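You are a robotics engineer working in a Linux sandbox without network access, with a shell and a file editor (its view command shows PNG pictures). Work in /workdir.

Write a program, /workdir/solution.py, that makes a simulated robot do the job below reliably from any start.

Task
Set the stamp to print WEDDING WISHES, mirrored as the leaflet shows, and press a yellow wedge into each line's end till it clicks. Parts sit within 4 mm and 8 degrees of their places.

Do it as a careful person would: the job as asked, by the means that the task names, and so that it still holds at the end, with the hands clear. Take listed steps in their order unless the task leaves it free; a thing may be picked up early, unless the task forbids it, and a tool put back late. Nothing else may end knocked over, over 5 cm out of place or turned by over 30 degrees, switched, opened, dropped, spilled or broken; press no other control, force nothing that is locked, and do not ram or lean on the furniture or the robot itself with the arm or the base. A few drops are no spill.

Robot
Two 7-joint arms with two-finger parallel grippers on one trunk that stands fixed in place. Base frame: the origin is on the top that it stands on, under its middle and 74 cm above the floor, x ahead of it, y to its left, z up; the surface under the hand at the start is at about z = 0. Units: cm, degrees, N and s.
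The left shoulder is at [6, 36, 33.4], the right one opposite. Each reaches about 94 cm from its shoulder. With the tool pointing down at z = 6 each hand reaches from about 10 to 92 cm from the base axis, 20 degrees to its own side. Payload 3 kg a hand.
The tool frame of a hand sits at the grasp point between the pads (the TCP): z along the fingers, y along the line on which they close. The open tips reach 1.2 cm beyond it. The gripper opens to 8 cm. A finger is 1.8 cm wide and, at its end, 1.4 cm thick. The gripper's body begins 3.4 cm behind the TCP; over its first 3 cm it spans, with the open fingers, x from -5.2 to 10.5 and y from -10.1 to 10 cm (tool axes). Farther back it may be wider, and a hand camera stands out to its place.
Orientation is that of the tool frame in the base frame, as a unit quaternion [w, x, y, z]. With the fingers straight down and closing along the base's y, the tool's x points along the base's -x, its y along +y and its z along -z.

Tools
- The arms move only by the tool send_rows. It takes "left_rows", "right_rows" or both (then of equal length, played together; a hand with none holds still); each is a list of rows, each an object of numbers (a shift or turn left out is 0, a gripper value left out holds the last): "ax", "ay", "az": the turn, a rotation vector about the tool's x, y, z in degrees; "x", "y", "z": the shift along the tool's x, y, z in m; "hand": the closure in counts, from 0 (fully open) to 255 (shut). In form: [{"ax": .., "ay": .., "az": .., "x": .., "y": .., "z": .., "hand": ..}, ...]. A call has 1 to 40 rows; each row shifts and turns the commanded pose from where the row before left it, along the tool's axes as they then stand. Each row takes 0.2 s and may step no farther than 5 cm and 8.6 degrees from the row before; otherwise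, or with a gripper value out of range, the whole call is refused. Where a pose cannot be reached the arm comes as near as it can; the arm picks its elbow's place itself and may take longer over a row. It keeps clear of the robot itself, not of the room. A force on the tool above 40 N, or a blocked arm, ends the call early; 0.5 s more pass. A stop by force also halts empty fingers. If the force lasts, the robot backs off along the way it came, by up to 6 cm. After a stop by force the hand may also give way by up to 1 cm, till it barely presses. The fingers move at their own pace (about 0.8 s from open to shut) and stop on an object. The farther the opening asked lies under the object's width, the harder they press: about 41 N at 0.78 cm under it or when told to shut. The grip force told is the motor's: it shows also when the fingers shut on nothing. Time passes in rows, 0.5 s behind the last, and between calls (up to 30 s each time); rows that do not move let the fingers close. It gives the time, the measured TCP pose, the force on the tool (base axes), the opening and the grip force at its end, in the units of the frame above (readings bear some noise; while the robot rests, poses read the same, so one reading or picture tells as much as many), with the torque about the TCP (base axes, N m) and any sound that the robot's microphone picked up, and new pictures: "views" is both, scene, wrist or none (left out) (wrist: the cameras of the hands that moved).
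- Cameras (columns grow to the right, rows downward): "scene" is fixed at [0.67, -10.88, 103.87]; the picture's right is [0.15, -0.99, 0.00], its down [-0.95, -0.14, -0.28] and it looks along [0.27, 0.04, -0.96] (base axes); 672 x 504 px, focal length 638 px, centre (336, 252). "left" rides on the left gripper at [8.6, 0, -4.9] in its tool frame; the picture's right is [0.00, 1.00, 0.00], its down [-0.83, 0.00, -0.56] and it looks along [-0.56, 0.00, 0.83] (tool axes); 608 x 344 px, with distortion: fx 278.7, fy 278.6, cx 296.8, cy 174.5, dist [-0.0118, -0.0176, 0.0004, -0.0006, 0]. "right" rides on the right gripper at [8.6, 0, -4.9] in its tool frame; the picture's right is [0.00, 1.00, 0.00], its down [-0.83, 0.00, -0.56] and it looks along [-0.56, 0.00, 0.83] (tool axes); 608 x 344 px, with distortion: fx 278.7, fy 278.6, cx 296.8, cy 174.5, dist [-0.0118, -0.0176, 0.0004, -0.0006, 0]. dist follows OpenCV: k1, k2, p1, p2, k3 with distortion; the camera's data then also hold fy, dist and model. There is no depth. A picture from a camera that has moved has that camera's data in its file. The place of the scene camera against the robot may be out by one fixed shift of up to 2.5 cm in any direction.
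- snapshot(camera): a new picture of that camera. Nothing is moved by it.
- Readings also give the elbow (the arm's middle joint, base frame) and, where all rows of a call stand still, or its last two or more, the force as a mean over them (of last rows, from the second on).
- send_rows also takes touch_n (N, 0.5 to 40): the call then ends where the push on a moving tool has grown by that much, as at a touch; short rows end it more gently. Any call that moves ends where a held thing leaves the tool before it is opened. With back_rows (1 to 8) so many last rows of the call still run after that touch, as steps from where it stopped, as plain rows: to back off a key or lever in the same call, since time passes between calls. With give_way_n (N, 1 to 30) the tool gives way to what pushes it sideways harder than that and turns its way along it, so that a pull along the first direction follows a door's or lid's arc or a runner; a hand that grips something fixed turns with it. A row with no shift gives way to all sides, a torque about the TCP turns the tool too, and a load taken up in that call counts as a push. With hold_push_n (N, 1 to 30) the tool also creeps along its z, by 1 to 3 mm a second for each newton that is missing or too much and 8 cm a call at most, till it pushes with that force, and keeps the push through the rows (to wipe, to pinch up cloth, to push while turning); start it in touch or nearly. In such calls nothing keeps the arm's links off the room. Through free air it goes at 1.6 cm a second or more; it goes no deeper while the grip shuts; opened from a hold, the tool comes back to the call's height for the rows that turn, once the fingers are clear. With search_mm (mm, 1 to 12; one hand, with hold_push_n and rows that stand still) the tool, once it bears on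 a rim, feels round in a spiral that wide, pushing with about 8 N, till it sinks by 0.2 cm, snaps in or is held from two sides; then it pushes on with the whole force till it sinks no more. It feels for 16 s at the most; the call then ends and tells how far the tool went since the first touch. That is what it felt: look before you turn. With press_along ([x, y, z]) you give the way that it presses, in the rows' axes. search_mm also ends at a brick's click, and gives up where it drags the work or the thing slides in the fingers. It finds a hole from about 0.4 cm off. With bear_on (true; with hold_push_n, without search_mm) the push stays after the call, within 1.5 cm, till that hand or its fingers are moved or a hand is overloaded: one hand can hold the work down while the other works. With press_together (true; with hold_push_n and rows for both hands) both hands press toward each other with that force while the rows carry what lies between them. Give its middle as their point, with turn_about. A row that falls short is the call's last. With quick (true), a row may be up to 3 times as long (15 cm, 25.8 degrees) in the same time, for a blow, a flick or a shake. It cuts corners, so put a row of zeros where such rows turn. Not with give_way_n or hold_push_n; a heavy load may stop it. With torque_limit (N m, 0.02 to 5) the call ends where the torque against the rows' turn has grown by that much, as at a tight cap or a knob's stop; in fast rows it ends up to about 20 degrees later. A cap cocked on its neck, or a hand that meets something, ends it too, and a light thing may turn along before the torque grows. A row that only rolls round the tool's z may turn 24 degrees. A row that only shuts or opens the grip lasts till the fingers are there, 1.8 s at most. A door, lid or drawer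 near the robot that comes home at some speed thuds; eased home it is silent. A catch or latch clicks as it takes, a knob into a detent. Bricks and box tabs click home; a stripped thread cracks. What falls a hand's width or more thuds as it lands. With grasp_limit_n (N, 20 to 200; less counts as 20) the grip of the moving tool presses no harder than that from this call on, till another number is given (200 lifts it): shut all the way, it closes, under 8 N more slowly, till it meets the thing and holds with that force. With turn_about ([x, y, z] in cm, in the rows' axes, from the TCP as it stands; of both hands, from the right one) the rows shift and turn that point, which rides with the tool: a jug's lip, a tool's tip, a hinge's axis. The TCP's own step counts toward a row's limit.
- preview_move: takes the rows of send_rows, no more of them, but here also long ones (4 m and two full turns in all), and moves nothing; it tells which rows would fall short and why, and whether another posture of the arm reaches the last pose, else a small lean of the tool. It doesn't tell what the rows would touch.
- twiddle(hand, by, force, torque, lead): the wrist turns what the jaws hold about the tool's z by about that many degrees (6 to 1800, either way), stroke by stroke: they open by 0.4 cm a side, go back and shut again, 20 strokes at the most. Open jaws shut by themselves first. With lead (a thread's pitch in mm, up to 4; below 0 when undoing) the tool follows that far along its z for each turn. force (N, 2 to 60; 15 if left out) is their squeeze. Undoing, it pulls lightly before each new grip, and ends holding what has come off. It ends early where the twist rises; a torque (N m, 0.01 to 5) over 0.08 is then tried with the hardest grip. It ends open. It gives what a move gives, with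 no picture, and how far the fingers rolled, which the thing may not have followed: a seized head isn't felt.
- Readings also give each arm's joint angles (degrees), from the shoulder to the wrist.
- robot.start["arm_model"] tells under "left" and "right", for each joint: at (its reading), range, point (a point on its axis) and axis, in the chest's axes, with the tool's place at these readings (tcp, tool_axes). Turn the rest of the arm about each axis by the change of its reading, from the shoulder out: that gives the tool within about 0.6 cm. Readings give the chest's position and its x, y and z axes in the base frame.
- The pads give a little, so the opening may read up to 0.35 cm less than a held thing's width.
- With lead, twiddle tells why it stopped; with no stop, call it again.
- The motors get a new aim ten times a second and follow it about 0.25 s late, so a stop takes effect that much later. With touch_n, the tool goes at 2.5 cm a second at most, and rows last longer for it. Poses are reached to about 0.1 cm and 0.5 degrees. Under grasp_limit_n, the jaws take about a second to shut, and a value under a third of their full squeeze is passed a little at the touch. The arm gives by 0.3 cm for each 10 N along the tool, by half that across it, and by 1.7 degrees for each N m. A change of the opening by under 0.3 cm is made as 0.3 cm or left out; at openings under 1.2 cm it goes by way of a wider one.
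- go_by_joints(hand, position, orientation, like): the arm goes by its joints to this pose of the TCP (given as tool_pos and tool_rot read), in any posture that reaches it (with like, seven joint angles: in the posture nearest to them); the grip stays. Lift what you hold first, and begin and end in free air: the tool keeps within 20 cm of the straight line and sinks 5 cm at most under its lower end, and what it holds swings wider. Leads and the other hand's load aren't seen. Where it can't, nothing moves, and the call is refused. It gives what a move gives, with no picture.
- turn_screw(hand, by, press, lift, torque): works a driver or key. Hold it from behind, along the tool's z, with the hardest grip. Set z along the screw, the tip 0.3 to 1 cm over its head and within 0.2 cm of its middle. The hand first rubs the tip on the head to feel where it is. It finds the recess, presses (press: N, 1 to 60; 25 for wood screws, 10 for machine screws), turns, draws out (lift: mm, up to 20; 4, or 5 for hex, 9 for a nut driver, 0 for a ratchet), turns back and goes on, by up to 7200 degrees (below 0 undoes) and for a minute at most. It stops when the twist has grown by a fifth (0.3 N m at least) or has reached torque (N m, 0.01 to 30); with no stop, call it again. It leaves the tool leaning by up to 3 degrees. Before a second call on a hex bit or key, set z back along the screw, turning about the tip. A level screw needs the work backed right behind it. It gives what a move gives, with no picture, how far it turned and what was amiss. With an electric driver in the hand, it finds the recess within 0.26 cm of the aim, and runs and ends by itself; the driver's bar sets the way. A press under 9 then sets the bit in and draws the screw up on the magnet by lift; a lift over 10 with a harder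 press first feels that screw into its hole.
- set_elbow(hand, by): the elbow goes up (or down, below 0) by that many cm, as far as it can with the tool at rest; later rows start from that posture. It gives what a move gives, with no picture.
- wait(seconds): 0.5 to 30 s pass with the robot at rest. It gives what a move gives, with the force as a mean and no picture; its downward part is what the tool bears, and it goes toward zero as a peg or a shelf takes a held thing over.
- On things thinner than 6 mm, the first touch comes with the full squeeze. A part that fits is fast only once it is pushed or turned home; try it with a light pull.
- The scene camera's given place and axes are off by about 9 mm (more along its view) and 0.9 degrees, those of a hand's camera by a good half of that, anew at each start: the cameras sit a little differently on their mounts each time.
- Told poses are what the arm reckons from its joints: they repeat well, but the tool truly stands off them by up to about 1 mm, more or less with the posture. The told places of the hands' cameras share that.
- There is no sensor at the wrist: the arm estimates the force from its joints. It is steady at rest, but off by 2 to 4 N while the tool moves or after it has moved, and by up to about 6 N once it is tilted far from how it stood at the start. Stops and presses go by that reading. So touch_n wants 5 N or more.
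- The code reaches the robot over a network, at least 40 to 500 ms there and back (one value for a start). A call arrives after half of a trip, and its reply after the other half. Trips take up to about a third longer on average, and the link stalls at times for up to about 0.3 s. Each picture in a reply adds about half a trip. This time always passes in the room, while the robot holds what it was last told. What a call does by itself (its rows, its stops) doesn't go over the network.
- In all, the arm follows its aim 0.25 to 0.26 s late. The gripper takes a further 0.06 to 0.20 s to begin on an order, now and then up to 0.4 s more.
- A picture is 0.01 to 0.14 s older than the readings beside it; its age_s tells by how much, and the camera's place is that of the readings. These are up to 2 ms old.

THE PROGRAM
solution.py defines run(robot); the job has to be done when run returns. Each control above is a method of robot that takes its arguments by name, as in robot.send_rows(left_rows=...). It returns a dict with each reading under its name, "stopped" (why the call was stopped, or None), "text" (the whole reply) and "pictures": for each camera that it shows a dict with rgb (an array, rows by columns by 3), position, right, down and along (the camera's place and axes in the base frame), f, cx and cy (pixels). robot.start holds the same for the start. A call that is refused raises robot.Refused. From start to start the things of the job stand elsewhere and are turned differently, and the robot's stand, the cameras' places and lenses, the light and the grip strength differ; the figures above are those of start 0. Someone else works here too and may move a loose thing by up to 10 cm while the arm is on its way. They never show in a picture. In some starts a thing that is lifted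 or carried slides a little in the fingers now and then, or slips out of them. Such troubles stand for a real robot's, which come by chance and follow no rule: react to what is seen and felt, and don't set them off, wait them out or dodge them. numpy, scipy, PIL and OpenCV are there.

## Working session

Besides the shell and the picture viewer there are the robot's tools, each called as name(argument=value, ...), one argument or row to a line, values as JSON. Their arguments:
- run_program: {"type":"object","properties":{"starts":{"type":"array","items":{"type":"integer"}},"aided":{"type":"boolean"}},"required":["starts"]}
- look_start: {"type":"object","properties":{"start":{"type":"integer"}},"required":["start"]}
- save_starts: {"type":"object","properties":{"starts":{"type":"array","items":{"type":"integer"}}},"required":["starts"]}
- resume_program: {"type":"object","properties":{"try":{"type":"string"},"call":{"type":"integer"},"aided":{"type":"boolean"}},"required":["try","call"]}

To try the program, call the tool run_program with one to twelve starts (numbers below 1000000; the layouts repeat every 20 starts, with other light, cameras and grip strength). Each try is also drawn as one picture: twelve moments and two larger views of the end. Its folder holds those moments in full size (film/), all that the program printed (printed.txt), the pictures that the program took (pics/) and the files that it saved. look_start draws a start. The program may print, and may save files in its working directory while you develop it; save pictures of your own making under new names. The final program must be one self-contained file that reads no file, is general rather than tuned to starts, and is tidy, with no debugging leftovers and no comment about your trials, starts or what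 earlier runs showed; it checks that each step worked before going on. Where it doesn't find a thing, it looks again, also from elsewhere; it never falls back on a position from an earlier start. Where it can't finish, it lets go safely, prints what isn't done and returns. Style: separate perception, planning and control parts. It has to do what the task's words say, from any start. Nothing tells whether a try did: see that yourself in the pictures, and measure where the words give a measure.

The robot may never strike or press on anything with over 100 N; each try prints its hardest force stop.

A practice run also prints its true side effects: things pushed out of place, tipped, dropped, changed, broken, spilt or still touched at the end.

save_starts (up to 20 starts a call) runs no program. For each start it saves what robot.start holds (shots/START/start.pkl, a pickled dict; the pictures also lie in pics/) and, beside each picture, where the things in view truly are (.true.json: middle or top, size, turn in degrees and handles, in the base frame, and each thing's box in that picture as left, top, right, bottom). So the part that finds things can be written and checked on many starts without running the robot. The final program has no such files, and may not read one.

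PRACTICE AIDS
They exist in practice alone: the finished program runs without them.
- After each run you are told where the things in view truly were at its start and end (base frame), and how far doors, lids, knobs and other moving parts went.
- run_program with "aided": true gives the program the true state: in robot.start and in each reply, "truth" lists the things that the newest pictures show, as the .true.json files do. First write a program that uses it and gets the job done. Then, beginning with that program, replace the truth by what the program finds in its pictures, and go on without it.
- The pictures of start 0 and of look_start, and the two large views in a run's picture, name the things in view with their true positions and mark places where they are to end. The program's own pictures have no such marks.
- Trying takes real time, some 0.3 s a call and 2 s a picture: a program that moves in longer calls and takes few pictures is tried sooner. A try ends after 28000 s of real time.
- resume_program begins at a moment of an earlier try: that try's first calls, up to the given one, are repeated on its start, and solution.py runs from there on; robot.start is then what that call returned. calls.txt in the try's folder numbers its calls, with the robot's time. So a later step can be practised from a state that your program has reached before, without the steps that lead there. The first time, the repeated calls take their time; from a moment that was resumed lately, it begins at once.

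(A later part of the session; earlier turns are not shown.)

```bash
cd /workdir; cat runs/006_start4/printed.txt | cut -c1-220 | sed 's/  */ /g' | tail -n +9 | head -112
```

```text
right -> [27.96 -5.4 5.6 ] err [ 0.04 0.05 -0.11] [-0.18 0.19 -0.12] None t 14.1 F [1.2, 2.2, 1.2] j [52.8, 11.6, 1.3, 158.8, -0.1, 9.8, 20.5] open 2.11
1 {'y': 0.0001} {} moved [ 0.011 -0.017 -0.01 ] [-0. -0. 0.11] p [28. -5.37 5.5 ] 14.8 F [1.2, 2.4, 1.6] 2.11 [52.8, 11.5, 1.3, 158.9, -0.1, 9.7, 20.5]
1 {'y': 0.0001} {} moved [0. 0. 0.] [0. 0. 0.] p [28. -5.37 5.5 ] 15.6 F [1.3, 2.3, 1.6] 2.11 [52.8, 11.5, 1.3, 158.9, -0.1, 9.7, 20.5]
1 {'y': 0.0001} {} moved [0. 0. 0.] [0. 0. 0.] p [28. -5.37 5.5 ] 16.3 F [1.3, 2.4, 1.6] 2.11 [52.8, 11.5, 1.3, 158.9, -0.1, 9.7, 20.5]
1 {'y': 0.0001} {} moved [0. 0. 0.] [0. 0. 0.] p [28. -5.37 5.5 ] 17.1 F [1.3, 2.3, 1.6] 2.11 [52.8, 11.5, 1.3, 158.9, -0.1, 9.7, 20.5]
1 {'y': 0.0001} {} moved [0. 0. 0.] [0. 0. 0.] p [28. -5.37 5.5 ] 17.9 F [1.4, 2.4, 1.7] 2.11 [52.8, 11.5, 1.3, 158.9, -0.1, 9.7, 20.5]
1 {'y': 0.0001} {} moved [0. 0. 0.] [0. 0. 0.] p [28. -5.37 5.5 ] 18.6 F [1.3, 2.4, 1.6] 2.11 [52.8, 11.5, 1.3, 158.9, -0.1, 9.7, 20.5]
1 {'y': 0.0001} {} moved [0. 0. 0.] [0. 0. 0.] p [28. -5.37 5.5 ] 19.4 F [1.2, 2.4, 1.7] 2.11 [52.8, 11.5, 1.3, 158.9, -0.1, 9.7, 20.5]
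1 {'y': 0.0001} {} moved [-0.05 0.111 -0.01 ] [0. 0. 0.] p [27.98 -5.25 5.51] 20.2 F [1.5, 1.9, 1.7] 2.11 [52.9, 11.6, 1.3, 158.7, -0.1, 9.8, 20.7]
1 {'y': 0.0001} {} moved [ 0.006 -0.008 -0. ] [0. 0. 0.] p [27.98 -5.26 5.51] 20.9 F [1.5, 2.0, 1.7] 2.11 [52.9, 11.6, 1.3, 158.7, -0.1, 9.8, 20.7]
1 {'y': 0.0001} {} moved [0. 0. 0.] [0. 0. 0.] p [27.98 -5.26 5.51] 21.7 F [1.5, 2.0, 1.7] 2.11 [52.9, 11.6, 1.3, 158.7, -0.1, 9.8, 20.7]
1 {'y': 0.0001} {} moved [0. 0. 0.] [0. 0. 0.] p [27.98 -5.26 5.51] 22.4 F [1.5, 2.0, 1.7] 2.11 [52.9, 11.6, 1.3, 158.7, -0.1, 9.8, 20.7]
1 {'y': 0.0001} {} moved [0. 0. 0.] [0. 0. 0.] p [27.98 -5.26 5.51] 23.2 F [1.5, 2.0, 1.7] 2.11 [52.9, 11.6, 1.3, 158.7, -0.1, 9.8, 20.7]
1 {'y': 0.0001} {} moved [0. 0. 0.] [0. 0. 0.] p [27.98 -5.26 5.51] 23.9 F [1.5, 1.9, 1.6] 2.11 [52.9, 11.6, 1.3, 158.7, -0.1, 9.8, 20.7]
1 {'y': 0.0001} {} moved [0. 0. 0.] [0. 0. 0.] p [27.98 -5.26 5.51] 24.7 F [1.5, 1.9, 1.7] 2.11 [52.9, 11.6, 1.3, 158.7, -0.1, 9.8, 20.7]
1 {'y': 0.0001} {} moved [0. 0. 0.] [0. 0. 0.] p [27.98 -5.26 5.51] 25.5 F [1.5, 1.9, 1.6] 2.11 [52.9, 11.6, 1.3, 158.7, -0.1, 9.8, 20.7]
1 {'y': 0.0001} {} moved [0. 0. 0.] [0. 0. 0.] p [27.98 -5.26 5.51] 26.2 F [1.5, 1.9, 1.7] 2.11 [52.9, 11.6, 1.3, 158.7, -0.1, 9.8, 20.7]
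1 {'y': 0.0001} {} moved [0. 0. 0.] [0. 0. 0.] p [27.98 -5.26 5.51] 27.0 F [1.5, 1.9, 1.7] 2.11 [52.9, 11.6, 1.3, 158.7, -0.1, 9.8, 20.7]
1 {'y': 0.0001} {} moved [ 0.042 0.064 -0.04 ] [0. 0. 0.] p [27.91 -5.23 5.55] 27.7 F [1.6, 1.8, 1.1] 2.11 [53.0, 11.5, 1.4, 158.8, -0.1, 9.8, 20.8]
1 {'y': 0.0001} {} moved [0. 0. 0.] [0. 0. 0.] p [27.91 -5.23 5.55] 28.5 F [1.7, 1.8, 1.1] 2.11 [53.0, 11.5, 1.4, 158.8, -0.1, 9.8, 20.8]
1 {'y': 0.0001} {} moved [0. 0. 0.] [0. 0. 0.] p [27.91 -5.23 5.55] 29.2 F [1.7, 1.9, 1.1] 2.11 [53.0, 11.5, 1.4, 158.8, -0.1, 9.8, 20.8]
1 {'y': 0.0001} {} moved [0. 0. 0.] [0. 0. 0.] p [27.91 -5.23 5.55] 30.0 F [1.7, 1.9, 1.0] 2.11 [53.0, 11.5, 1.4, 158.8, -0.1, 9.8, 20.8]
1 {'y': 0.0001} {} moved [0. 0. 0.] [0. 0. 0.] p [27.91 -5.23 5.55] 30.8 F [1.7, 1.8, 1.1] 2.11 [53.0, 11.5, 1.4, 158.8, -0.1, 9.8, 20.8]
1 {'y': 0.0001} {} moved [0. 0. 0.] [0. 0. 0.] p [27.91 -5.23 5.55] 31.5 F [1.7, 1.9, 1.1] 2.11 [53.0, 11.5, 1.4, 158.8, -0.1, 9.8, 20.8]
1 {'y': 0.0001} {} moved [-0.011 0.125 0. ] [0. 0. 0.] p [27.85 -5.12 5.55] 32.3 F [1.3, 0.6, 1.4] 2.11 [53.1, 11.5, 1.4, 158.7, -0.1, 9.9, 20.9]
1 {'y': 0.0001} {} moved [ 0.006 -0.008 -0. ] [0. 0. 0.] p [27.85 -5.13 5.55] 33.0 F [1.4, 0.6, 1.5] 2.11 [53.1, 11.5, 1.4, 158.7, -0.1, 9.9, 20.9]
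1 {'y': 0.0001} {} moved [0. 0. 0.] [0. 0. 0.] p [27.85 -5.13 5.55] 33.8 F [1.4, 0.6, 1.4] 2.11 [53.1, 11.5, 1.4, 158.7, -0.1, 9.9, 20.9]
1 {'y': 0.0001} {} moved [0. 0. 0.] [0. 0. 0.] p [27.85 -5.13 5.55] 34.5 F [1.3, 0.7, 1.5] 2.11 [53.1, 11.5, 1.4, 158.7, -0.1, 9.9, 20.9]
1 {'y': 0.0001} {} moved [0. 0. 0.] [0. 0. 0.] p [27.85 -5.13 5.55] 35.3 F [1.4, 0.6, 1.4] 2.11 [53.1, 11.5, 1.4, 158.7, -0.1, 9.9, 20.9]
1 {'y': 0.0001} {} moved [0. 0. 0.] [0. 0. 0.] p [27.85 -5.13 5.55] 36.1 F [1.3, 0.6, 1.5] 2.11 [53.1, 11.5, 1.4, 158.7, -0.1, 9.9, 20.9]
1 {'y': 0.0001} {} moved [0. 0. 0.] [0. 0. 0.] p [27.85 -5.13 5.55] 36.8 F [1.3, 0.6, 1.4] 2.11 [53.1, 11.5, 1.4, 158.7, -0.1, 9.9, 20.9]
1 {'y': -0.0001} {} moved [0. 0. 0.] [0. 0. 0.] p [27.85 -5.13 5.55] 37.6 F [1.3, 0.6, 1.4] 2.11 [53.1, 11.5, 1.4, 158.7, -0.1, 9.9, 20.9]
1 {'y': -0.0001} {} moved [0. 0. 0.] [0. 0. 0.] p [27.85 -5.13 5.55] 38.3 F [1.4, 0.7, 1.4] 2.11 [53.1, 11.5, 1.4, 158.7, -0.1, 9.9, 20.9]
1 {'y': -0.0001} {} moved [0. 0. 0.] [0. 0. 0.] p [27.85 -5.13 5.55] 39.1 F [1.3, 0.6, 1.4] 2.11 [53.1, 11.5, 1.4, 158.7, -0.1, 9.9, 20.9]
1 {'y': -0.0001} {} moved [0. 0. 0.] [0. 0. 0.] p [27.85 -5.13 5.55] 39.8 F [1.4, 0.6, 1.5] 2.11 [53.1, 11.5, 1.4, 158.7, -0.1, 9.9, 20.9]
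1 {'y': -0.0001} {} moved [0. 0. 0.] [0. 0. 0.] p [27.85 -5.13 5.55] 40.6 F [1.4, 0.6, 1.3] 2.11 [53.1, 11.5, 1.4, 158.7, -0.1, 9.9, 20.9]
1 {'y': -0.0001} {} moved [0. 0. 0.] [0. 0. 0.] p [27.85 -5.13 5.55] 41.4 F [1.3, 0.6, 1.4] 2.11 [53.1, 11.5, 1.4, 158.7, -0.1, 9.9, 20.9]
1 {'y': -0.0001} {} moved [0. 0. 0.] [0. 0. 0.] p [27.85 -5.13 5.55] 42.1 F [1.4, 0.6, 1.5] 2.11 [53.1, 11.5, 1.4, 158.7, -0.1, 9.9, 20.9]
1 {'y': -0.0001} {} moved [0. 0. 0.] [0. 0. 0.] p [27.85 -5.13 5.55] 42.9 F [1.4, 0.5, 1.4] 2.11 [53.1, 11.5, 1.4, 158.7, -0.1, 9.9, 20.9]
1 {'y': -0.0001} {} moved [0. 0. 0.] [0. 0. 0.] p [27.85 -5.13 5.55] 43.6 F [1.4, 0.6, 1.5] 2.11 [53.1, 11.5, 1.4, 158.7, -0.1, 9.9, 20.9]
1 {'y': -0.0001} {} moved [ 0.014 -0.111 -0. ] [0. 0. 0.] p [27.9 -5.23 5.55] 44.4 F [1.5, 0.9, 1.8] 2.11 [53.0, 11.5, 1.4, 158.8, -0.1, 9.8, 20.8]
1 {'y': -0.0001} {} moved [0. 0. 0.] [0. 0. 0.] p [27.9 -5.23 5.55] 45.1 F [1.4, 1.0, 1.9] 2.11 [53.0, 11.5, 1.4, 158.8, -0.1, 9.8, 20.8]
1 {'y': -0.0001} {} moved [0. 0. 0.] [0. 0. 0.] p [27.9 -5.23 5.55] 45.9 F [1.4, 1.0, 1.8] 2.11 [53.0, 11.5, 1.4, 158.8, -0.1, 9.8, 20.8]
1 {'y': -0.0001} {} moved [0. 0. 0.] [0. 0. 0.] p [27.9 -5.23 5.55] 46.6 F [1.4, 1.0, 1.8] 2.11 [53.0, 11.5, 1.4, 158.8, -0.1, 9.8, 20.8]
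1 {'y': -0.0001} {} moved [0. 0. 0.] [0. 0. 0.] p [27.9 -5.23 5.55] 47.4 F [1.5, 1.0, 1.8] 2.11 [53.0, 11.5, 1.4, 158.8, -0.1, 9.8, 20.8]
1 {'y': -0.0001} {} moved [0. 0. 0.] [0. 0. 0.] p [27.9 -5.23 5.55] 48.1 F [1.4, 0.9, 1.9] 2.11 [53.0, 11.5, 1.4, 158.8, -0.1, 9.8, 20.8]
1 {'y': -0.0001} {} moved [0. 0. 0.] [0. 0. 0.] p [27.9 -5.23 5.55] 48.9 F [1.5, 1.0, 1.9] 2.11 [53.0, 11.5, 1.4, 158.8, -0.1, 9.8, 20.8]
1 {'y': -0.0001} {} moved [0. 0. 0.] [0. 0. 0.] p [27.9 -5.23 5.55] 49.7 F [1.4, 1.0, 1.9] 2.11 [53.0, 11.5, 1.4, 158.8, -0.1, 9.8, 20.8]
1 {'y': -0.0001} {} moved [0. 0. 0.] [0. 0. 0.] p [27.9 -5.23 5.55] 50.5 F [1.4, 0.9, 1.9] 2.11 [53.0, 11.5, 1.4, 158.8, -0.1, 9.8, 20.8]
1 {'y': -0.0001} {} moved [0. 0. 0.] [0. 0. 0.] p [27.9 -5.23 5.55] 51.2 F [1.4, 1.0, 1.8] 2.11 [53.0, 11.5, 1.4, 158.8, -0.1, 9.8, 20.8]
1 {'y': -0.0001} {} moved [ 0.041 -0.117 0.01 ] [0. 0. 0.] p [27.93 -5.35 5.54] 52.0 F [1.5, 0.1, 1.2] 2.11 [52.9, 11.4, 1.4, 158.9, -0.1, 9.8, 20.7]
1 {'y': -0.0001} {} moved [-0.019 0.011 -0.01 ] [0. 0. 0.] p [27.94 -5.33 5.55] 52.7 F [1.4, 0.0, 1.1] 2.11 [52.9, 11.4, 1.3, 158.9, -0.1, 9.8, 20.7]
1 {'y': -0.0001} {} moved [ 0.014 -0.003 0.01 ] [0. 0. 0.] p [27.93 -5.34 5.54] 53.5 F [1.4, 0.1, 1.1] 2.11 [52.9, 11.4, 1.3, 158.9, -0.1, 9.8, 20.7]
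1 {'y': -0.0001} {} moved [0. 0. 0.] [0. 0. 0.] p [27.93 -5.34 5.54] 54.2 F [1.4, 0.0, 1.1] 2.11 [52.9, 11.4, 1.4, 158.9, -0.1, 9.8, 20.7]
1 {'y': -0.0001} {} moved [0. 0. 0.] [0. 0. 0.] p [27.93 -5.34 5.54] 55.0 F [1.5, 0.0, 1.2] 2.11 [52.9, 11.4, 1.3, 158.9, -0.1, 9.8, 20.7]
1 {'y': -0.0001} {} moved [0. 0. 0.] [0. 0. 0.] p [27.93 -5.34 5.54] 55.7 F [1.4, 0.1, 1.1] 2.11 [52.9, 11.4, 1.3, 158.9, -0.1, 9.8, 20.7]
1 {'y': -0.0001} {} moved [0. 0. 0.] [0. 0. 0.] p [27.93 -5.34 5.54] 56.5 F [1.5, 0.1, 1.1] 2.11 [52.9, 11.4, 1.4, 158.9, -0.1, 9.8, 20.7]
1 {'y': -0.0001} {} moved [0. 0. 0.] [0. 0. 0.] p [27.93 -5.34 5.54] 57.2 F [1.4, 0.1, 1.1] 2.11 [52.9, 11.4, 1.4, 158.9, -0.1, 9.8, 20.7]
1 {'y': -0.0001} {} moved [0. 0. 0.] [0. 0. 0.] p [27.93 -5.34 5.54] 58.0 F [1.5, 0.1, 1.2] 2.11 [52.9, 11.4, 1.3, 158.9, -0.1, 9.8, 20.7]
1 {'y': -0.0001} {} moved [0. 0. 0.] [0. 0. 0.] p [27.93 -5.34 5.54] 58.7 F [1.4, 0.1, 1.1] 2.11 [52.9, 11.4, 1.3, 158.9, -0.1, 9.8, 20.7]
1 {'y': -0.0001} {} moved [0. 0. 0.] [0. 0. 0.] p [27.93 -5.34 5.54] 59.5 F [1.5, 0.1, 1.2] 2.11 [52.9, 11.4, 1.4, 158.9, -0.1, 9.8, 20.7]
1 {'z': -0.0002} {} moved [0. 0. 0.] [0. 0. 0.] p [27.93 -5.34 5.54] 60.2 F [1.5, 0.1, 1.2] 2.11 [52.9, 11.4, 1.3, 158.9, -0.1, 9.8, 20.7]
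1 {'z': -0.0002} {} moved [0. 0. 0.] [0. 0. 0.] p [27.93 -5.34 5.54] 61.0 F [1.5, 0.1, 1.2] 2.11 [52.9, 11.4, 1.3, 158.9, -0.1, 9.8, 20.7]
1 {'z': -0.0002} {} moved [-0.03 -0.044 -0.04 ] [ 0. 0. -0.11] p [27.98 -5.36 5.58] 61.8 F [0.6, 0.5, 1.3] 2.11 [52.8, 11.3, 1.3, 158.9, -0.1, 9.9, 20.6]
1 {'z': -0.0002} {} moved [0. 0. 0.] [-0. -0. 0.11] p [27.98 -5.36 5.58] 62.5 F [0.7, 0.4, 1.4] 2.11 [52.8, 11.3, 1.4, 158.9, -0.1, 9.9, 20.6]
1 {'z': -0.0002} {} moved [-0.013 0.003 -0.12 ] [0. 0. 0.] p [27.99 -5.35 5.7 ] 63.3 F [0.9, 0.2, 1.6] 2.11 [52.8, 11.2, 1.4, 158.9, -0.1, 10.0, 20.6]
1 {'z': -0.0002} {} moved [-0.008 -0.006 0.04 ] [0. 0. 0.] p [28. -5.35 5.66] 64.0 F [0.8, -0.1, 2.2] 2.11 [52.8, 11.2, 1.4, 158.9, -0.1, 10.0, 20.6]
1 {'z': -0.0002} {} moved [0.008 0.006 0. ] [0. 0. 0.] p [27.99 -5.35 5.66] 64.8 F [0.8, -0.1, 2.1] 2.11 [52.8, 11.2, 1.4, 158.9, -0.1, 10.0, 20.6]
1 {'z': -0.0002} {} moved [ 0.009 0.006 -0.08 ] [0. 0. 0.] p [27.98 -5.35 5.74] 65.5 F [1.1, -0.8, 2.2] 2.11 [52.8, 11.0, 1.4, 159.0, -0.1, 10.1, 20.6]
1 {'z': -0.0002} {} moved [0. 0. 0.] [0. 0. 0.] p [27.98 -5.35 5.74] 66.3 F [1.0, -0.9, 2.2] 2.11 [52.8, 11.0, 1.4, 158.9, -0.1, 10.1, 20.6]
1 {'z': -0.0002} {} moved [0. 0. 0.] [0. 0. 0.] p [27.98 -5.35 5.74] 67.2 F [1.1, -0.9, 2.2] 2.11 [52.8, 11.0, 1.4, 158.9, -0.1, 10.1, 20.6]
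1 {'z': -0.0002} {} moved [0. 0. 0.] [0. 0. 0.] p [27.98 -5.35 5.74] 67.9 F [1.1, -0.8, 2.1] 2.11 [52.8, 11.0, 1.4, 158.9, -0.1, 10.1, 20.6]
1 {'z': -0.0002} {} moved [-0.008 -0.006 -0. ] [0. 0. 0.] p [27.99 -5.35 5.74] 68.7 F [1.0, -0.8, 2.2] 2.11 [52.8, 11.0, 1.4, 158.9, -0.1, 10.1, 20.6]
1 {'z': -0.0002} {} moved [ 0.02 -0.011 -0.11 ] [0. 0. 0.] p [27.98 -5.37 5.85] 69.4 F [1.6, -0.6, 2.1] 2.11 [52.8, 10.8, 1.4, 159.0, -0.1, 10.3, 20.5]
1 {'z': -0.0002} {} moved [-0. -0. 0.01] [0. 0. 0.] p [27.98 -5.37 5.84] 70.2 F [1.6, -0.7, 2.1] 2.11 [52.8, 10.8, 1.4, 159.0, -0.1, 10.3, 20.5]
1 {'z': -0.0002} {} moved [0. 0. 0.] [0. 0. 0.] p [27.98 -5.37 5.84] 71.0 F [1.6, -0.6, 2.2] 2.11 [52.8, 10.8, 1.4, 159.0, -0.1, 10.3, 20.5]
1 {'ax': 0.2} {} moved [0. 0. 0.] [0. 0. 0.] p [27.98 -5.37 5.84] 71.7 F [1.5, -0.6, 2.2] 2.11 [52.8, 10.8, 1.4, 159.0, -0.1, 10.3, 20.5]
1 {'ax': 0.2} {} moved [-0.017 -0.047 -0. ] [ 0.43 -0.23 0.14] p [28.02 -5.4 5.84] 72.5 F [1.4, -0.5, 2.4] 2.11 [53.9, 10.8, 0.2, 159.0, -1.5, 10.2, 22.1]
1 {'ax': 0.2} {} moved [-0.006 0.008 -0. ] [ 0.11 0.03 -0. ] p [28.02 -5.39 5.84] 73.2 F [1.4, -0.4, 2.4] 2.11 [53.9, 10.8, 0.1, 159.0, -1.6, 10.2, 22.1]
1 {'ax': 0.2} {} moved [-0.006 0.008 0.01 ] [ 0.33 0.1 -0. ] p [28.02 -5.38 5.83] 74.0 F [1.9, -0.5, 2.3] 2.11 [54.8, 10.9, -0.8, 158.8, -2.7, 10.7, 23.2]
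1 {'ax': 0.2} {} moved [ 0.008 0.006 -0. ] [0. 0. 0.] p [28.01 -5.38 5.83] 74.7 F [1.9, -0.6, 2.3] 2.11 [54.8, 10.9, -0.8, 158.8, -2.7, 10.7, 23.2]
1 {'ax': 0.2} {} moved [0. 0. 0.] [0. 0. 0.] p [28.01 -5.38 5.83] 75.5 F [1.9, -0.4, 2.4] 2.11 [54.8, 10.9, -0.8, 158.8, -2.7, 10.7, 23.2]
1 {'ax': 0.2} {} moved [-0.006 0.008 0.01 ] [ 0.55 0.16 -0. ] p [28.01 -5.37 5.82] 76.2 F [1.5, -0.9, 1.7] 2.11 [55.6, 10.9, -1.6, 158.6, -3.8, 11.2, 24.3]
1 {'ax': 0.2} {} moved [ 0.003 0.014 -0. ] [ 0.13 -0.44 0.01] p [28. -5.36 5.82] 77.0 F [0.2, -0.9, 2.4] 2.11 [56.4, 10.9, -2.4, 158.8, -4.9, 10.6, 25.3]
1 {'ax': 0.2} {} moved [-0.003 -0.016 -0.1 ] [ 0.58 0.05 -0.03] p [28.01 -5.37 5.92] 77.8 F [0.8, 1.0, 2.9] 2.11 [57.2, 10.7, -3.2, 158.6, -6.0, 11.3, 26.4]
1 {'ax': 0.2} {} moved [0. 0. 0.] [-0.14 0.08 -0. ] p [28.01 -5.37 5.92] 78.5 F [0.8, 1.0, 2.9] 2.11 [57.2, 10.7, -3.2, 158.6, -5.9, 11.3, 26.3]
dy 0
right -> [27.96 -5.4 6. ] err [-0.05 0.01 -0.08] [ 0.14 -0.08 0.14] None t 79.3 F [0.8, -0.2, 3.0] j [54.0, 10.6, 0.1, 159.2, -1.5, 10.2, 22.1] open 2.11
right -> [27.96 -5.4 5.5 ] err [ 0.06 0.02 -0.01] [ 0.25 -0.04 0.14] None t 80.0 F [2.4, 0.6, 3.6] j [54.0, 11.6, 0.0, 158.8, -1.6, 9.7, 22.1] open 2.11
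8 {'z': 0.002} {'touch_n': 10} moved [0.012 0.025 1.24 ] [0. 0. 0.] p [28. -5.37 4.25] 82.2 F [1.1, -2.2, 10.1] 2.11 [54.2, 14.3, -0.1, 158.3, -1.8, 7.5, 22.3]
4 {'z': -0.005} {} moved [ 0.032 -0.093 -1.66 ] [0. 0. 0.] p [28.02 -5.46 5.91] 83.7 F [1.0, 1.8, 0.9] 2.11 [53.8, 10.6, 0.2, 159.1, -1.6, 10.3, 22.1]
dy 0.07
right -> [27.92 -5.34 6. ] err [-0.05 0.05 -0.03] [-0.43 0.23 -0.37] None t 84.4 F [0.3, 0.4, 1.2] j [52.4, 10.5, 2.0, 159.1, 0.3, 10.6, 20.0] open 2.11
right -> [27.92 -5.34 5.5 ] err [ 0.04 -0.07 0.02] [ 0.25 -0.04 0.14] None t 85.2 F [1.4, 0.8, 2.4] j [53.9, 11.5, 0.2, 158.9, -1.7, 9.7, 22.3] open 2.11
8 {'z': 0.002} {'touch_n': 10} moved [-0.054 0.053 1.29 ] [0. 0. 0.] p [27.98 -5.34 4.23] 87.5 F [-0.3, 0.3, 9.8] 2.11 [54.1, 14.3, 0.0, 158.3, -2.0, 7.5, 22.5]
4 {'z': -0.005} {} moved [ 0.004 -0.016 -1.73 ] [0. 0. 0.] p [27.98 -5.35 5.96] 89.1 F [1.7, 0.0, 1.8] 2.11 [53.7, 10.6, 0.4, 159.1, -1.7, 10.4, 22.3]
dy 0.14
right -> [27.89 -5.28 6. ] err [-0.06 -0.02 -0.07] [-0.22 -0.07 0.14] None t 89.9 F [1.7, -0.7, 0.9] j [52.9, 10.6, 1.4, 159.3, -0.5, 9.9, 21.3] open 2.11
right -> [27.89 -5.28 5.5 ] err [ 0.02 -0.01 0.09] [ 0.11 0.03 -0.12] None t 90.6 F [1.9, 1.1, 0.9] j [53.6, 11.4, 0.6, 158.9, -1.5, 9.7, 22.0] open 2.11
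8 {'z': 0.002} {'touch_n': 10} moved [-0.017 -0.045 1.33 ] [-0. -0. -0.11] p [27.95 -5.32 4.26] stopped in row 8 (ri 93.0 F [0.0, 1.5, 2.2] 2.11 [53.6, 14.3, 0.4, 158.2, -1.7, 7.5, 22.0]
4 {'z': -0.005} {} moved [-0.057 0.101 -1.98 ] [0. 0. 0.] p [27.94 -5.2 6.24] 94.4 F [1.3, -0.3, 0.4] 2.11 [53.4, 10.1, 0.9, 159.0, -1.4, 11.0, 21.9]
dy 0.21
right -> [27.85 -5.22 6. ] err [ 0. -0.08 0.02] [ 0.11 0.03 -0.23] None t 95.2 F [2.4, 1.0, 0.0] j [53.4, 10.4, 0.9, 159.1, -1.5, 10.5, 22.0] open 2.11
right -> [27.85 -5.22 5.5 ] err [-0.03 0.03 -0.03] [0.11 0.03 0.25] None t 95.9 F [1.5, 1.0, 1.6] j [53.6, 11.7, 0.8, 158.8, -1.5, 9.6, 22.6] open 2.11
8 {'z': 0.002} {'touch_n': 10} moved [-0.003 -0.013 0.34 ] [-0. 0. 0.11] p [27.83 -5.2 5.13] stopped in row 4 (ri 97.3 F [1.4, 0.4, 2.5] 2.11 [53.6, 12.4, 0.7, 158.6, -1.6, 9.0, 22.7]
4 {'z': -0.005} {} moved [ 5.90e-02 -2.00e-03 -2.01e+00] [0. 0. 0.] p [27.78 -5.23 7.14] 98.8 F [0.4, 0.0, -1.0] 2.11 [53.3, 8.0, 1.1, 159.5, -1.2, 12.5, 22.4]
dy -0.07
right -> [28. -5.46 6. ] err [0.05 0.02 0.04] [-0.41 -0.24 -0.23] None t 99.5 F [-0.6, 0.0, 0.9] j [52.1, 10.3, 1.9, 159.4, -0.2, 10.0, 20.4] open 2.11
right -> [28. -5.46 5.5 ] err [ 0.08 -0.01 -0.07] [ 0.25 -0.04 0.36] None t 100.3 F [-0.4, -0.6, -0.1] j [53.3, 11.7, 0.5, 158.9, -1.6, 9.5, 22.3] open 2.11
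8 {'z': 0.002} {'touch_n': 10} moved [-0.002 0.023 0.29 ] [0. 0. 0.] p [28.07 -5.45 5.14] stopped in row 5 (ri 101.9 F [0.3, -0.6, 2.5] 2.11 [53.3, 12.3, 0.5, 158.7, -1.8, 9.1, 22.3]
4 {'z': -0.005} {} moved [ 0.046 0.01 -2.04 ] [-0.03 0.11 -0. ] p [28.02 -5.46 7.18] 103.3 F [-0.1, 0.0, 2.0] 2.11 [53.0, 7.9, 1.0, 159.6, -1.3, 12.7, 22.1]
dy -0.14
```

```bash
cd /workdir; cat > dev/lib1.py <<'E'
import numpy as np, pickle, json
from scipy.spatial.transform import Rotation as Rot
def pose(r,h):
    q=r[h+'_tool_rot']
    return np.array(r[h+'_tool_pos'],float), Rot.from_quat([q[1],q[2],q[3],q[0]]).as_matrix()
def down(yaw=0,pitch=0):
    return Rot.from_euler('z',yaw,degrees=True).as_matrix()@np.diag([-1.,1,-1])@Rot.from_euler('y',pitch,degrees=True).as_matrix()
class Arm:
    log=[]
    def __init__(s,robot,h):
        s.robot=robot;s.h=h;s.r=robot.start;s.p,s.R=pose(s.r,h);s.q=np.r_[s.p,0,0]
    def rows(s,qs,step=4.0):
        rows=[];p,R,q0=s.p,s.R,s.q
        for q in qs:
            q=np.array(q,float);d=q-q0
            n=int(max(1,np.ceil(np.linalg.norm(d[:3])/step),np.ceil(np.linalg.norm(d[3:])/7.5)))
            for i in range(1,n+1):
                qi=q0+d*i/n;R2=down(*qi[3:])
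                t=R.T@(qi[:3]-p)/100;rv=Rot.from_matrix(R.T@R2).as_rotvec(degrees=True)
                rows.append(dict(zip('x y z ax ay az'.split(),map(float,[*t,*rv]))));p,R=qi[:3],R2
            q0=q
        return rows,p,R,q0
    def move(s,*qs,step=4.0,pic=None,hand=None,**k):
        rows,p,R,q=s.rows(qs,step)
        if hand is not None: rows[0]['hand']=hand
        if pic: rows.append({'x':0.0})
        while rows:
            kk=dict(k)
            if pic and len(rows)<=40: kk['views']='wrist'
            s.r=s.robot.send_rows(**{s.h+'_rows':rows[:40]},**kk);rows=rows[40:]
        p1,R1=pose(s.r,s.h)
        print(s.h,'->',np.round(q,2),'err',(p1-p).round(2),Rot.from_matrix(R.T@R1).as_rotvec(degrees=True).round(1),s.r['stopped'],'t',s.r['time'],'F',s.r[s.h+'_wrist_force'],'j',s.r[s.h+'_joint angles'],'open',s.r[s.h+'_opening'],[ (a,b) for a,b in s.r.items() if 'sound' in a or 'hear' in a])
        s.p,s.R,s.q=p,R,q
        if s.r['stopped']: s.p,s.R=p1,R1;s.q=np.r_[p1,q[3:]]
        if pic: Arm.log.append((pic,s.h,s.r))
        return s.r
    def look(s,target,yaw,elev,dist,pic,off=0):
        R=down(yaw,34-elev)
        cam=np.array(target,float)-R@np.array([-0.56,0,0.83])*dist+R[:,1]*off
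        return s.move([*(cam-R@np.array([8.6,0,-4.9])),yaw,34-elev],pic=pic)
def save(robot):
    pickle.dump(dict(log=Arm.log,truth=robot.start.get('truth')),open('log.pkl','wb'))
E
cat dev/lib1.py > solution.py; cat >> solution.py <<'E'
def run(robot):
    L,Rr=Arm(robot,'left'),Arm(robot,'right')
    T=robot.start['truth']
    H=[t for t in T if t['name']=='type holder'][0]
    c=np.array(H['centre']);c[2]=2.7
    for a,sg in((L,1),(Rr,-1)):
        a.move([*a.p[:2],36,0,0],[40,45*sg,36,0,0])
    for a,sg in((L,1),(Rr,-1)):
        for x,y in((41,43),(27,43),(27,20),(40,20)):
            a.look([x,y*sg,0],0,0,30,'survey')
        az=np.degrees(np.arctan2(c[1]-36*sg,c[0]-6))
        for yaw,el,d in((0,0,24),(70,30,19),(0,34,15),(-70,30,19),(-140,25,19)):
            a.look(c,az+yaw*sg,el,d,'calib')
        a.move([36,10*sg,25,0,20])
        if sg==1:
            for t in T:
                if t['centre'][1]>0 and t['name']!='type holder' and np.hypot(t['centre'][0]-6,t['centre'][1]-36)>22:
                    a.look([*t['centre'][:2],2.6],0,0,14,'close')
        else:
            for t in T:
                if t['centre'][1]<0 and t['name']!='type holder' and t['centre'][0]<44:
                    a.look([*t['centre'][:2],2.6],0,0,14,'close')
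            for yaw,el in ((0,50),(90,50),(45,45)):
                w=[t for t in T if t['name']=='locking wedge' and t['centre'][1]<0][0]
                a.move([*a.q[:2],14,*a.q[3:]]);a.look(w['centre'],yaw,el-5,13,'wedge')
        a.move([*a.q[:2],20,*a.q[3:]],[40,45*sg,36,0,0])
    a=Rr
    w=[t for t in T if t['name']=='locking wedge' and t['centre'][1]<0][0]
    a.move([38,-32,12,90,0],hand=140)
    print(robot.preview_move(right_rows=a.rows([[*w['centre'][:2],8,90,0],[*w['centre'][:2],2.8,90,0]])[0])['text'])
    a.move([*w['centre'][:2],8,90,5],pic='pre');a.move([*w['centre'][:2],2.75,90,0],pic='pre')
    a.move(a.q,hand=255,grasp_limit_n=40,pic='held')
    a.move([*w['centre'][:2],5,90,0],[36,-28,8,90,0],pic='held')
    u=np.array([np.cos(np.radians(33.6)),np.sin(np.radians(33.6)),0]);v=np.array([-u[1],u[0],0])
    g=np.array([29.1,-7.11,0])+2.055*v-6.3*u+0.03*v
    a.move([*g[:2],8,33.6,0],pic='held');a.move([*g[:2],5.5,33.6,0],pic='held')
    for z in (5.0,4.8,4.6,4.4,4.3,4.2,4.1,4.0,3.9,3.8,3.7,3.6,3.5,3.4,3.3):
        r=a.move([*g[:2],z,33.6,0])
        if 'click' in r['text']: print(r['text'])
        if r['right_wrist_force'][2]>30: break
    a.move(a.q,pic='held')
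    a.move([*g[:2],4.2,33.6,0]);a.move(a.q,hand=165);a.move([*g[:2],8,33.6,0],pic='after')
    save(robot)
E
```

```text
(no output)
```

run_program(
  starts=[4],
  aided=true,
)

```text
start 4: the program crashed; ended at 99 s after 45 calls; force stops 1, the hardest at 40 N; side effects: none; picture: runs/007_start4/film.png
truly, at the start (base frame, cm): type holder middle [29.1, -7.0, 1.4], turned 34.0 degrees; letter w block middle [29.0, -39.5, 1.5], turned -86.0 degrees; letter e block middle [32.0, 11.1, 1.5], turned -112.0 degrees; letter d block middle [36.0, -46.5, 1.5], turned -90.0 degrees; letter d block middle [37.9, 21.8, 1.5], turned 152.0 degrees; letter i block middle [28.6, 28.5, 1.5], turned -173.0 degrees; letter n block middle [36.0, -32.5, 1.5], turned -86.0 degrees; letter g block middle [43.0, 18.5, 1.5], turned -97.0 degrees; letter w block middle [51.3, -41.2, 1.1], turned -170.0 degrees; letter i block middle [29.2, 36.8, 1.1], turned 55.0 degrees; letter s block middle [29.0, -46.5, 1.5], turned -81.0 degrees; letter h block middle [36.0, -39.5, 1.5], turned -93.0 degrees; letter e block middle [27.1, 14.8, 1.5], turned 169.0 degrees; letter s block middle [36.7, 33.6, 1.1], turned 36.0 degrees; locking wedge middle [43.0, 11.5, 1.3], turned -90.0 degrees; locking wedge middle [29.0, -32.5, 1.3], turned -90.0 degrees
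truly, at the end (base frame, cm): type holder middle [29.1, -7.0, 1.4], turned 34.0 degrees; letter w block middle [29.0, -39.5, 1.5], turned -86.0 degrees; letter e block middle [32.0, 11.1, 1.5], turned -112.0 degrees; letter d block middle [36.0, -46.5, 1.5], turned -90.0 degrees; letter d block middle [37.9, 21.8, 1.5], turned 152.0 degrees; letter i block middle [28.6, 28.5, 1.5], turned -173.0 degrees; letter n block middle [36.0, -32.5, 1.5], turned -86.0 degrees; letter g block middle [43.0, 18.5, 1.5], turned -97.0 degrees; letter w block middle [51.3, -41.2, 1.1], turned -170.0 degrees; letter i block middle [29.2, 36.8, 1.1], turned 55.0 degrees; letter s block middle [29.0, -46.5, 1.5], turned -81.0 degrees; letter h block middle [36.0, -39.5, 1.5], turned -93.0 degrees; letter e block middle [27.1, 14.8, 1.5], turned 169.0 degrees; letter s block middle [36.7, 33.6, 1.1], turned 36.0 degrees; locking wedge middle [43.0, 11.5, 1.3], turned -90.0 degrees; locking wedge middle [29.0, -32.5, 1.3], turned -90.0 degrees
5   0.    34.  ] err [-0.14 -0.04 -0.02] [0.1 0.1 0.1] None t 84.5 F [0.5, -0.2, 1.5] j [-6.2, 14.7, 1.4, 142.1, -3.6, 57.3, -1.7] open 8.0 []
right -> [ 33.39 -32.5    7.75   0.    34.  ] err [-0.12 -0.1  -0.01] [0.1 0.1 0.1] None t 85.9 F [3.0, 2.1, 0.0] j [-1.5, 7.0, 6.8, 155.0, 2.8, 52.0, 3.3] open 8.0 []
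right -> [ 33.39 -32.5   14.     0.    34.  ] err [-0.16 -0.05  0.  ] [ 0.  -0.2  0.3] None t 86.9 F [-0.1, 2.4, 1.0] j [-1.4, -4.7, 7.0, 155.4, 4.0, 63.1, 2.7] open 8.0 []
right -> [ 29.17 -32.5    7.33   0.   -11.  ] err [ 1.22 -0.09  2.12] [-0.  14.8 -0.1] None t 89.3 F [1.1, 1.0, 1.4] j [-50.8, -50.8, 87.4, 173.7, 79.2, 54.2, -41.0] open 8.0 []
right -> [ 29.17 -32.5   14.     0.   -11.  ] err [ 2.96 -0.09  1.91] [-0.  14.8 -0.1] None t 90.3 F [0.5, 0.1, 1.3] j [-46.0, -61.1, 71.1, 171.9, 64.7, 67.0, -36.5] open 8.0 []
right -> [ 29.   -32.33   7.33  90.   -11.  ] err [ 1.35 -0.02  2.16] [-14.4   0.    2.6] None t 93.4 F [0.4, 0.1, 2.6] j [-60.4, -29.0, 76.7, 169.6, 58.7, 51.0, -129.0] open 8.0 []
right -> [ 29.   -32.33  14.    90.   -11.  ] err [ 2.92 -0.09  1.98] [-14.3   0.1   2.9] None t 94.4 F [1.9, 0.1, 1.0] j [-51.6, -42.0, 61.6, 167.0, 51.2, 67.4, -125.2] open 8.0 []
right -> [ 29.49 -32.01   7.3   45.    -6.  ] err [ 1.23 -0.02  2.05] [-10.5  10.4   1.4] None t 96.6 F [-0.2, 2.9, 2.6] j [-58.0, -42.0, 84.5, 170.1, 69.0, 54.6, -84.5] open 8.0 []
right -> [ 40. -45.  36.   0.   0.] err [ 4.82  2.79 -4.52] [-1.5 14.  -9.1] stopped in row 11 (right hand): the force on the tool passed its limit at 40 N (the readings are from after the stop); the commanded pose is now the measured one t 99.3 F [-0.3, 0.5, 2.2] j [-84.1, -47.6, 64.7, 135.3, 34.4, 85.8, -50.5] open 8.0 []
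Traceback (most recent call last):
  File "solution.py", line 71, in run
    a.move([38,-32,12,90,0],hand=140)
    ~~~~~~^^^^^^^^^^^^^^^^^^^^^^^^^^^
  File "solution.py", line 30, in move
    s.r=s.robot.send_rows(**{s.h+'_rows':rows[:40]},**kk);rows=rows[40:]
        ~~~~~~~~~~~~~~~~~^^^^^^^^^^^^^^^^^^^^^^^^^^^^^^^^
Refused: row 1 steps farther than a row can; nothing moved
```

View /workdir/runs/007_start4/film.png

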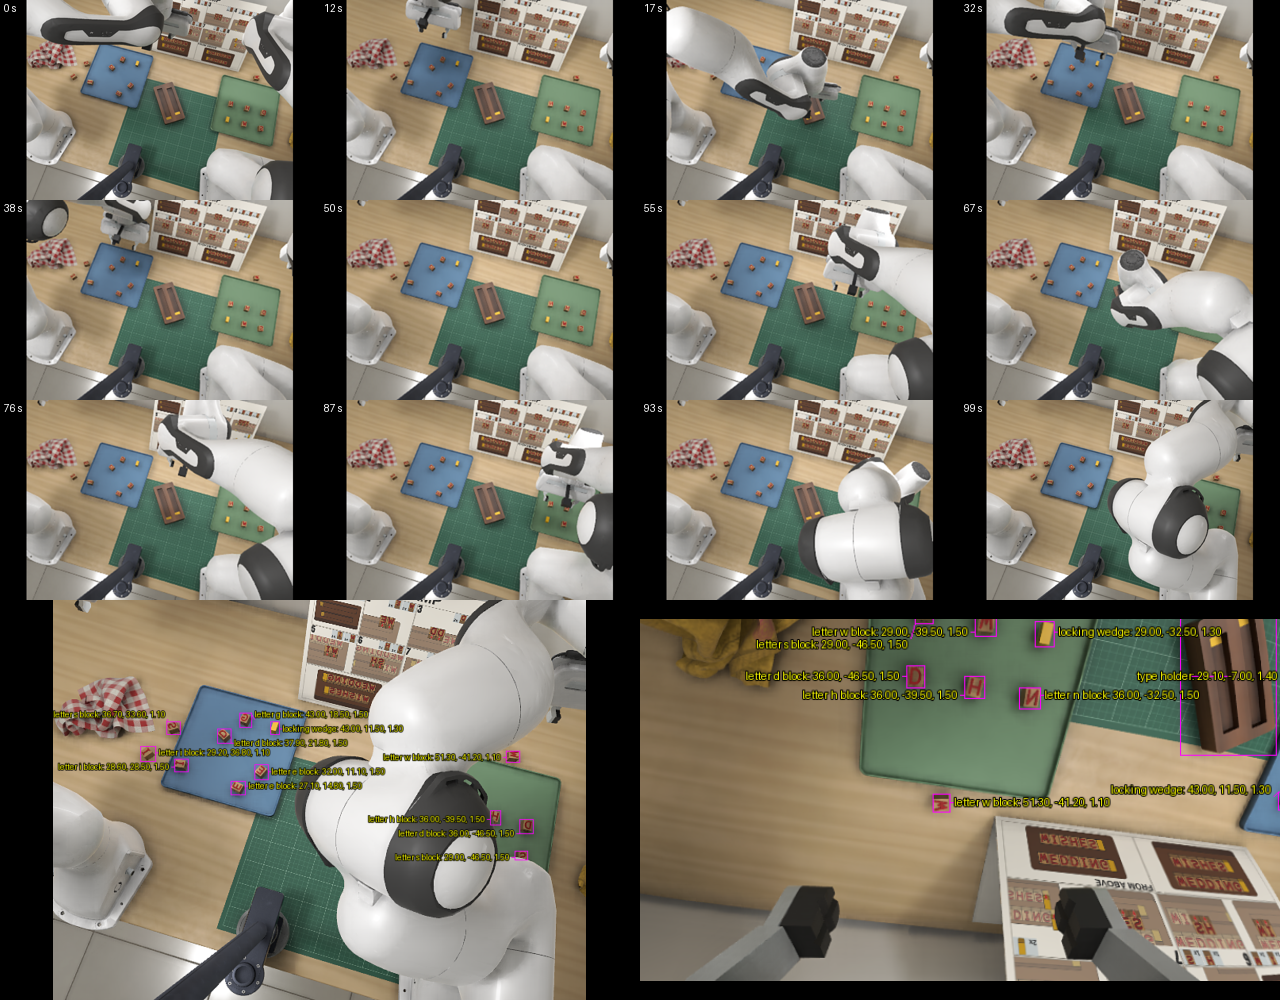

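```bash
cd /workdir; cat runs/007_start4/printed.txt | cut -c1-220 | sed 's/  */ /g' | head -37
```

```text
left -> [40. 45. 36. 0. 0.] err [0.05 0.03 0.05] [0. 0. 0.] None t 3.1 F [1.1, 0.2, 1.4] j [14.9, -40.8, -25.7, 148.3, -17.5, 70.4, 0.9] open 8.0 []
right -> [ 40. -45. 36. 0. 0.] err [-0.06 -0.06 0. ] [-0.1 0. -0.1] None t 4.7 F [2.7, 1.1, 1.7] j [-5.4, -37.2, -8.4, 149.0, -5.3, 68.0, -10.2] open 8.0 []
left -> [45.39 43. 21.17 0. 34. ] err [ 0. -0.01 -0.04] [ 0.2 -0. 0.1] None t 6.6 F [1.5, 1.1, 0.9] j [21.6, 5.6, -29.9, 129.5, -2.1, 79.2, -8.1] open 8.0 []
left -> [31.39 43. 21.17 0. 34. ] err [ 0.01 0.03 -0.05] [ 0.3 -0.2 -0. ] None t 8.2 F [1.4, 0.1, 0.1] j [19.3, -20.2, -31.1, 154.8, -14.4, 77.5, 0.4] open 8.0 []
left -> [31.39 20. 21.17 0. 34. ] err [-0.03 0.07 0.01] [-0.1 -0.1 -0. ] None t 10.2 F [0.7, 0.8, 0.5] j [36.7, -13.4, -12.7, 151.0, 11.2, 73.5, 18.9] open 8.0 []
left -> [44.39 20. 21.17 0. 34. ] err [-0.02 0.04 -0.04] [ 0. -0.1 0. ] None t 11.7 F [1.1, 1.2, 1.0] j [33.1, 6.6, -15.3, 127.6, 11.6, 79.0, 11.8] open 8.0 []
left -> [ 31.18 -10.86 17.86 -61.75 34. ] err [-0.06 0.07 -0.01] [-0.1 0.1 0. ] None t 14.3 F [0.9, 1.1, 0.5] j [58.0, 28.3, 4.3, 100.2, -1.8, 85.7, 1.3] open 8.0 []
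left -> [27.84 -7.18 13.69 8.25 4. ] err [-0.06 0.05 0.01] [ 0.3 0.3 -0. ] None t 17.3 F [-0.1, -0.6, 1.3] j [63.0, 9.2, -0.3, 139.9, 7.9, 32.3, 64.2] open 8.0 []
left -> [ 29.19 -7.18 10.25 -61.75 0. ] err [-0.03 0.03 -0.06] [-0.1 0.1 0.3] None t 20.1 F [-0.1, 0.6, 1.3] j [57.6, 14.8, 3.9, 139.4, -2.4, 25.9, 1.4] open 8.0 []
left -> [ 29.95 -6.05 13.69 -131.75 4. ] err [-0.02 0.06 -0.01] [0.1 0.2 0.3] None t 22.9 F [0.4, 0.2, 0.2] j [47.7, 9.6, 12.8, 139.5, -11.0, 33.2, -62.3] open 8.0 []
left -> [ 29.39 -7.12 13.76 -201.75 9. ] err [-0.03 0.04 -0.04] [ 0.2 -0. 0.1] None t 25.7 F [-1.0, 1.6, 1.2] j [41.2, 9.1, 19.3, 143.2, -22.9, 22.8, -121.0] open 8.0 []
left -> [36. 10. 25. 0. 20.] err [-0.02 0.03 0.02] [-0.1 0. -0.2] None t 31.7 F [1.0, -0.4, 1.1] j [34.8, -10.3, 1.3, 141.1, 12.8, 66.2, 29.3] open 8.0 []
left -> [36.39 11.1 7.75 0. 34. ] err [-0.1 0.11 0.01] [0. 0.1 0.3] None t 33.4 F [1.7, 0.3, 0.0] j [31.8, 18.0, 0.8, 136.8, 20.9, 56.6, 15.9] open 8.0 []
left -> [42.29 21.8 7.75 0. 34. ] err [-0.09 0.14 0.07] [ 0. -0. 0.3] None t 35.0 F [1.2, 0.3, 0.4] j [23.8, 19.1, -6.2, 134.6, 13.4, 60.0, 6.8] open 8.0 []
left -> [32.99 28.5 7.75 0. 34. ] err [-0.09 0.03 0.03] [ 0. -0.1 0.3] None t 36.4 F [1.7, 0.4, 2.0] j [21.4, 7.1, -8.9, 154.7, 10.0, 52.1, 3.4] open 8.0 []
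left -> [47.39 18.5 7.75 0. 34. ] err [-0.04 0.05 0.08] [-0.1 -0. 0.2] None t 38.2 F [-0.1, 0.6, 1.0] j [25.4, 26.1, -6.4, 122.3, 14.5, 65.2, 8.5] open 8.0 []
left -> [33.59 36.8 7.75 0. 34. ] err [-0.1 0.08 0.08] [-0.2 0.1 -0.1] None t 40.2 F [0.8, 1.1, -0.9] j [16.3, 7.1, -16.9, 155.0, 1.6, 52.3, -2.5] open 8.0 []
left -> [31.49 14.8 7.75 0. 34. ] err [-0.16 -0.01 0. ] [-0.4 0.1 0.1] None t 42.4 F [1.3, 0.4, 0.6] j [30.9, 11.3, 1.7, 148.2, 21.6, 52.4, 14.3] open 8.0 []
left -> [41.09 33.6 7.75 0. 34. ] err [-0.07 0.04 0.04] [-0.3 0.1 0. ] None t 44.3 F [0.9, 0.7, 0.3] j [18.6, 16.0, -14.8, 140.6, 6.5, 58.2, -2.2] open 8.0 []
left -> [47.39 11.5 7.75 0. 34. ] err [-0.11 -0.05 0. ] [-0.4 0.1 0. ] None t 46.3 F [1.2, 1.3, 0.8] j [28.2, 29.4, -2.3, 116.6, 16.3, 66.5, 14.8] open 8.0 []
left -> [40. 45. 36. 0. 0.] err [-0.07 0.01 0.02] [ 0.2 -0.2 0.3] None t 49.7 F [-0.6, -0.5, 0.8] j [9.2, -39.7, -21.0, 148.9, -14.0, 69.3, -2.6] open 8.0 []
right -> [ 45.39 -43. 21.17 0. 34. ] err [-0.05 -0.05 -0.05] [-0.3 0.1 0. ] None t 51.5 F [0.8, 2.9, 1.4] j [-2.7, 5.0, -5.5, 129.5, -4.0, 79.4, -6.3] open 8.0 []
right -> [ 31.39 -43. 21.17 0. 34. ] err [-0.03 0.01 -0.06] [-0.2 -0. -0.1] None t 53.0 F [1.6, 2.1, 0.8] j [-4.6, -17.6, -6.7, 155.2, -7.8, 76.1, -6.1] open 8.0 []
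right -> [ 31.39 -20. 21.17 0. 34. ] err [-0.05 -0.03 -0.02] [-0.1 -0. -0. ] None t 55.1 F [0.9, 1.2, 0.8] j [13.5, -13.1, 10.7, 150.8, 15.8, 74.6, 14.6] open 8.0 []
right -> [ 44.39 -20. 21.17 0. 34. ] err [ 0. -0.04 -0.01] [-0.2 -0. -0.1] None t 56.7 F [0.8, 0.4, 1.0] j [10.1, 6.5, 7.9, 127.7, 9.6, 78.6, 13.7] open 8.0 []
right -> [31.83 -3.57 17.86 51.46 34. ] err [-0.03 -0.03 0. ] [-0.2 0.1 -0.3] None t 58.8 F [1.4, -0.1, 0.8] j [27.5, 11.6, 24.3, 127.4, -3.9, 76.2, 3.2] open 8.0 []
right -> [ 27.89 -6.59 13.69 -18.54 4. ] err [ 0.02 -0.02 -0.01] [-0.1 0.3 0. ] None t 61.8 F [-0.2, 0.6, 0.9] j [26.0, -7.5, 28.5, 161.0, 16.7, 27.8, 57.9] open 8.0 []
right -> [29.22 -6.84 10.25 51.46 0. ] err [-0.04 -0.07 0.03] [0.1 0. 0. ] None t 64.6 F [2.3, 1.2, 2.4] j [25.7, 0.7, 25.5, 161.2, -1.4, 18.1, 1.1] open 8.0 []
right -> [ 29.77 -8.09 13.69 121.46 4. ] err [-0.03 -0.04 -0.01] [-0.4 0. 0.2] None t 67.4 F [-1.2, 2.1, 2.1] j [29.1, -7.3, 22.2, 161.4, -2.1, 27.0, -68.3] open 8.0 []
right -> [ 29.41 -6.94 13.76 191.46 9. ] err [-0.07 -0.03 0.01] [ 0. -0. 0.2] None t 70.2 F [2.9, 0.1, 0.3] j [35.5, -7.8, 16.0, 165.2, -13.4, 15.7, -127.2] open 8.0 []
right -> [ 36. -10. 25. 0. 20.] err [-0.05 -0.01 0.04] [-0.2 0.1 0.3] None t 76.0 F [1.4, 0.6, 1.1] j [12.6, -11.2, 23.0, 141.0, 17.1, 67.2, 25.7] open 8.0 []
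right -> [ 33.39 -39.5 7.75 0. 34. ] err [-0.13 -0.08 -0.03] [-0.1 0.1 0.2] None t 78.5 F [1.8, -0.5, -0.1] j [-7.3, 7.0, 1.4, 155.0, -4.3, 52.1, -2.0] open 8.0 []
right -> [ 40.39 -46.5 7.75 0. 34. ] err [-0.13 -0.09 -0.01] [-0. 0.1 0.1] None t 79.9 F [1.1, 2.5, 1.7] j [-11.1, 16.0, -2.7, 140.0, -8.2, 57.6, -7.2] open 8.0 []
right -> [ 40.39 -32.5 7.75 0. 34. ] err [-0.1 -0.02 0. ] [0.1 0.1 0.1] None t 81.5 F [1.2, -0.1, 0.6] j [-2.0, 14.9, 6.4, 142.1, 1.1, 57.2, 4.0] open 8.0 []
right -> [ 33.39 -46.5 7.75 0. 34. ] err [-0.12 -0.1 0.01] [-0.2 0.1 0.2] None t 83.1 F [0.7, 1.8, 1.1] j [-11.9, 8.5, -4.7, 152.7, -10.8, 52.3, -7.4] open 8.0 []
right -> [ 40.39 -39.5 7.75 0. 34. ] err [-0.14 -0.04 -0.02] [0.1 0.1 0.1] None t 84.5 F [0.5, -0.2, 1.5] j [-6.2, 14.7, 1.4, 142.1, -3.6, 57.3, -1.7] open 8.0 []
right -> [ 33.39 -32.5 7.75 0. 34. ] err [-0.12 -0.1 -0.01] [0.1 0.1 0.1] None t 85.9 F [3.0, 2.1, 0.0] j [-1.5, 7.0, 6.8, 155.0, 2.8, 52.0, 3.3] open 8.0 []
```

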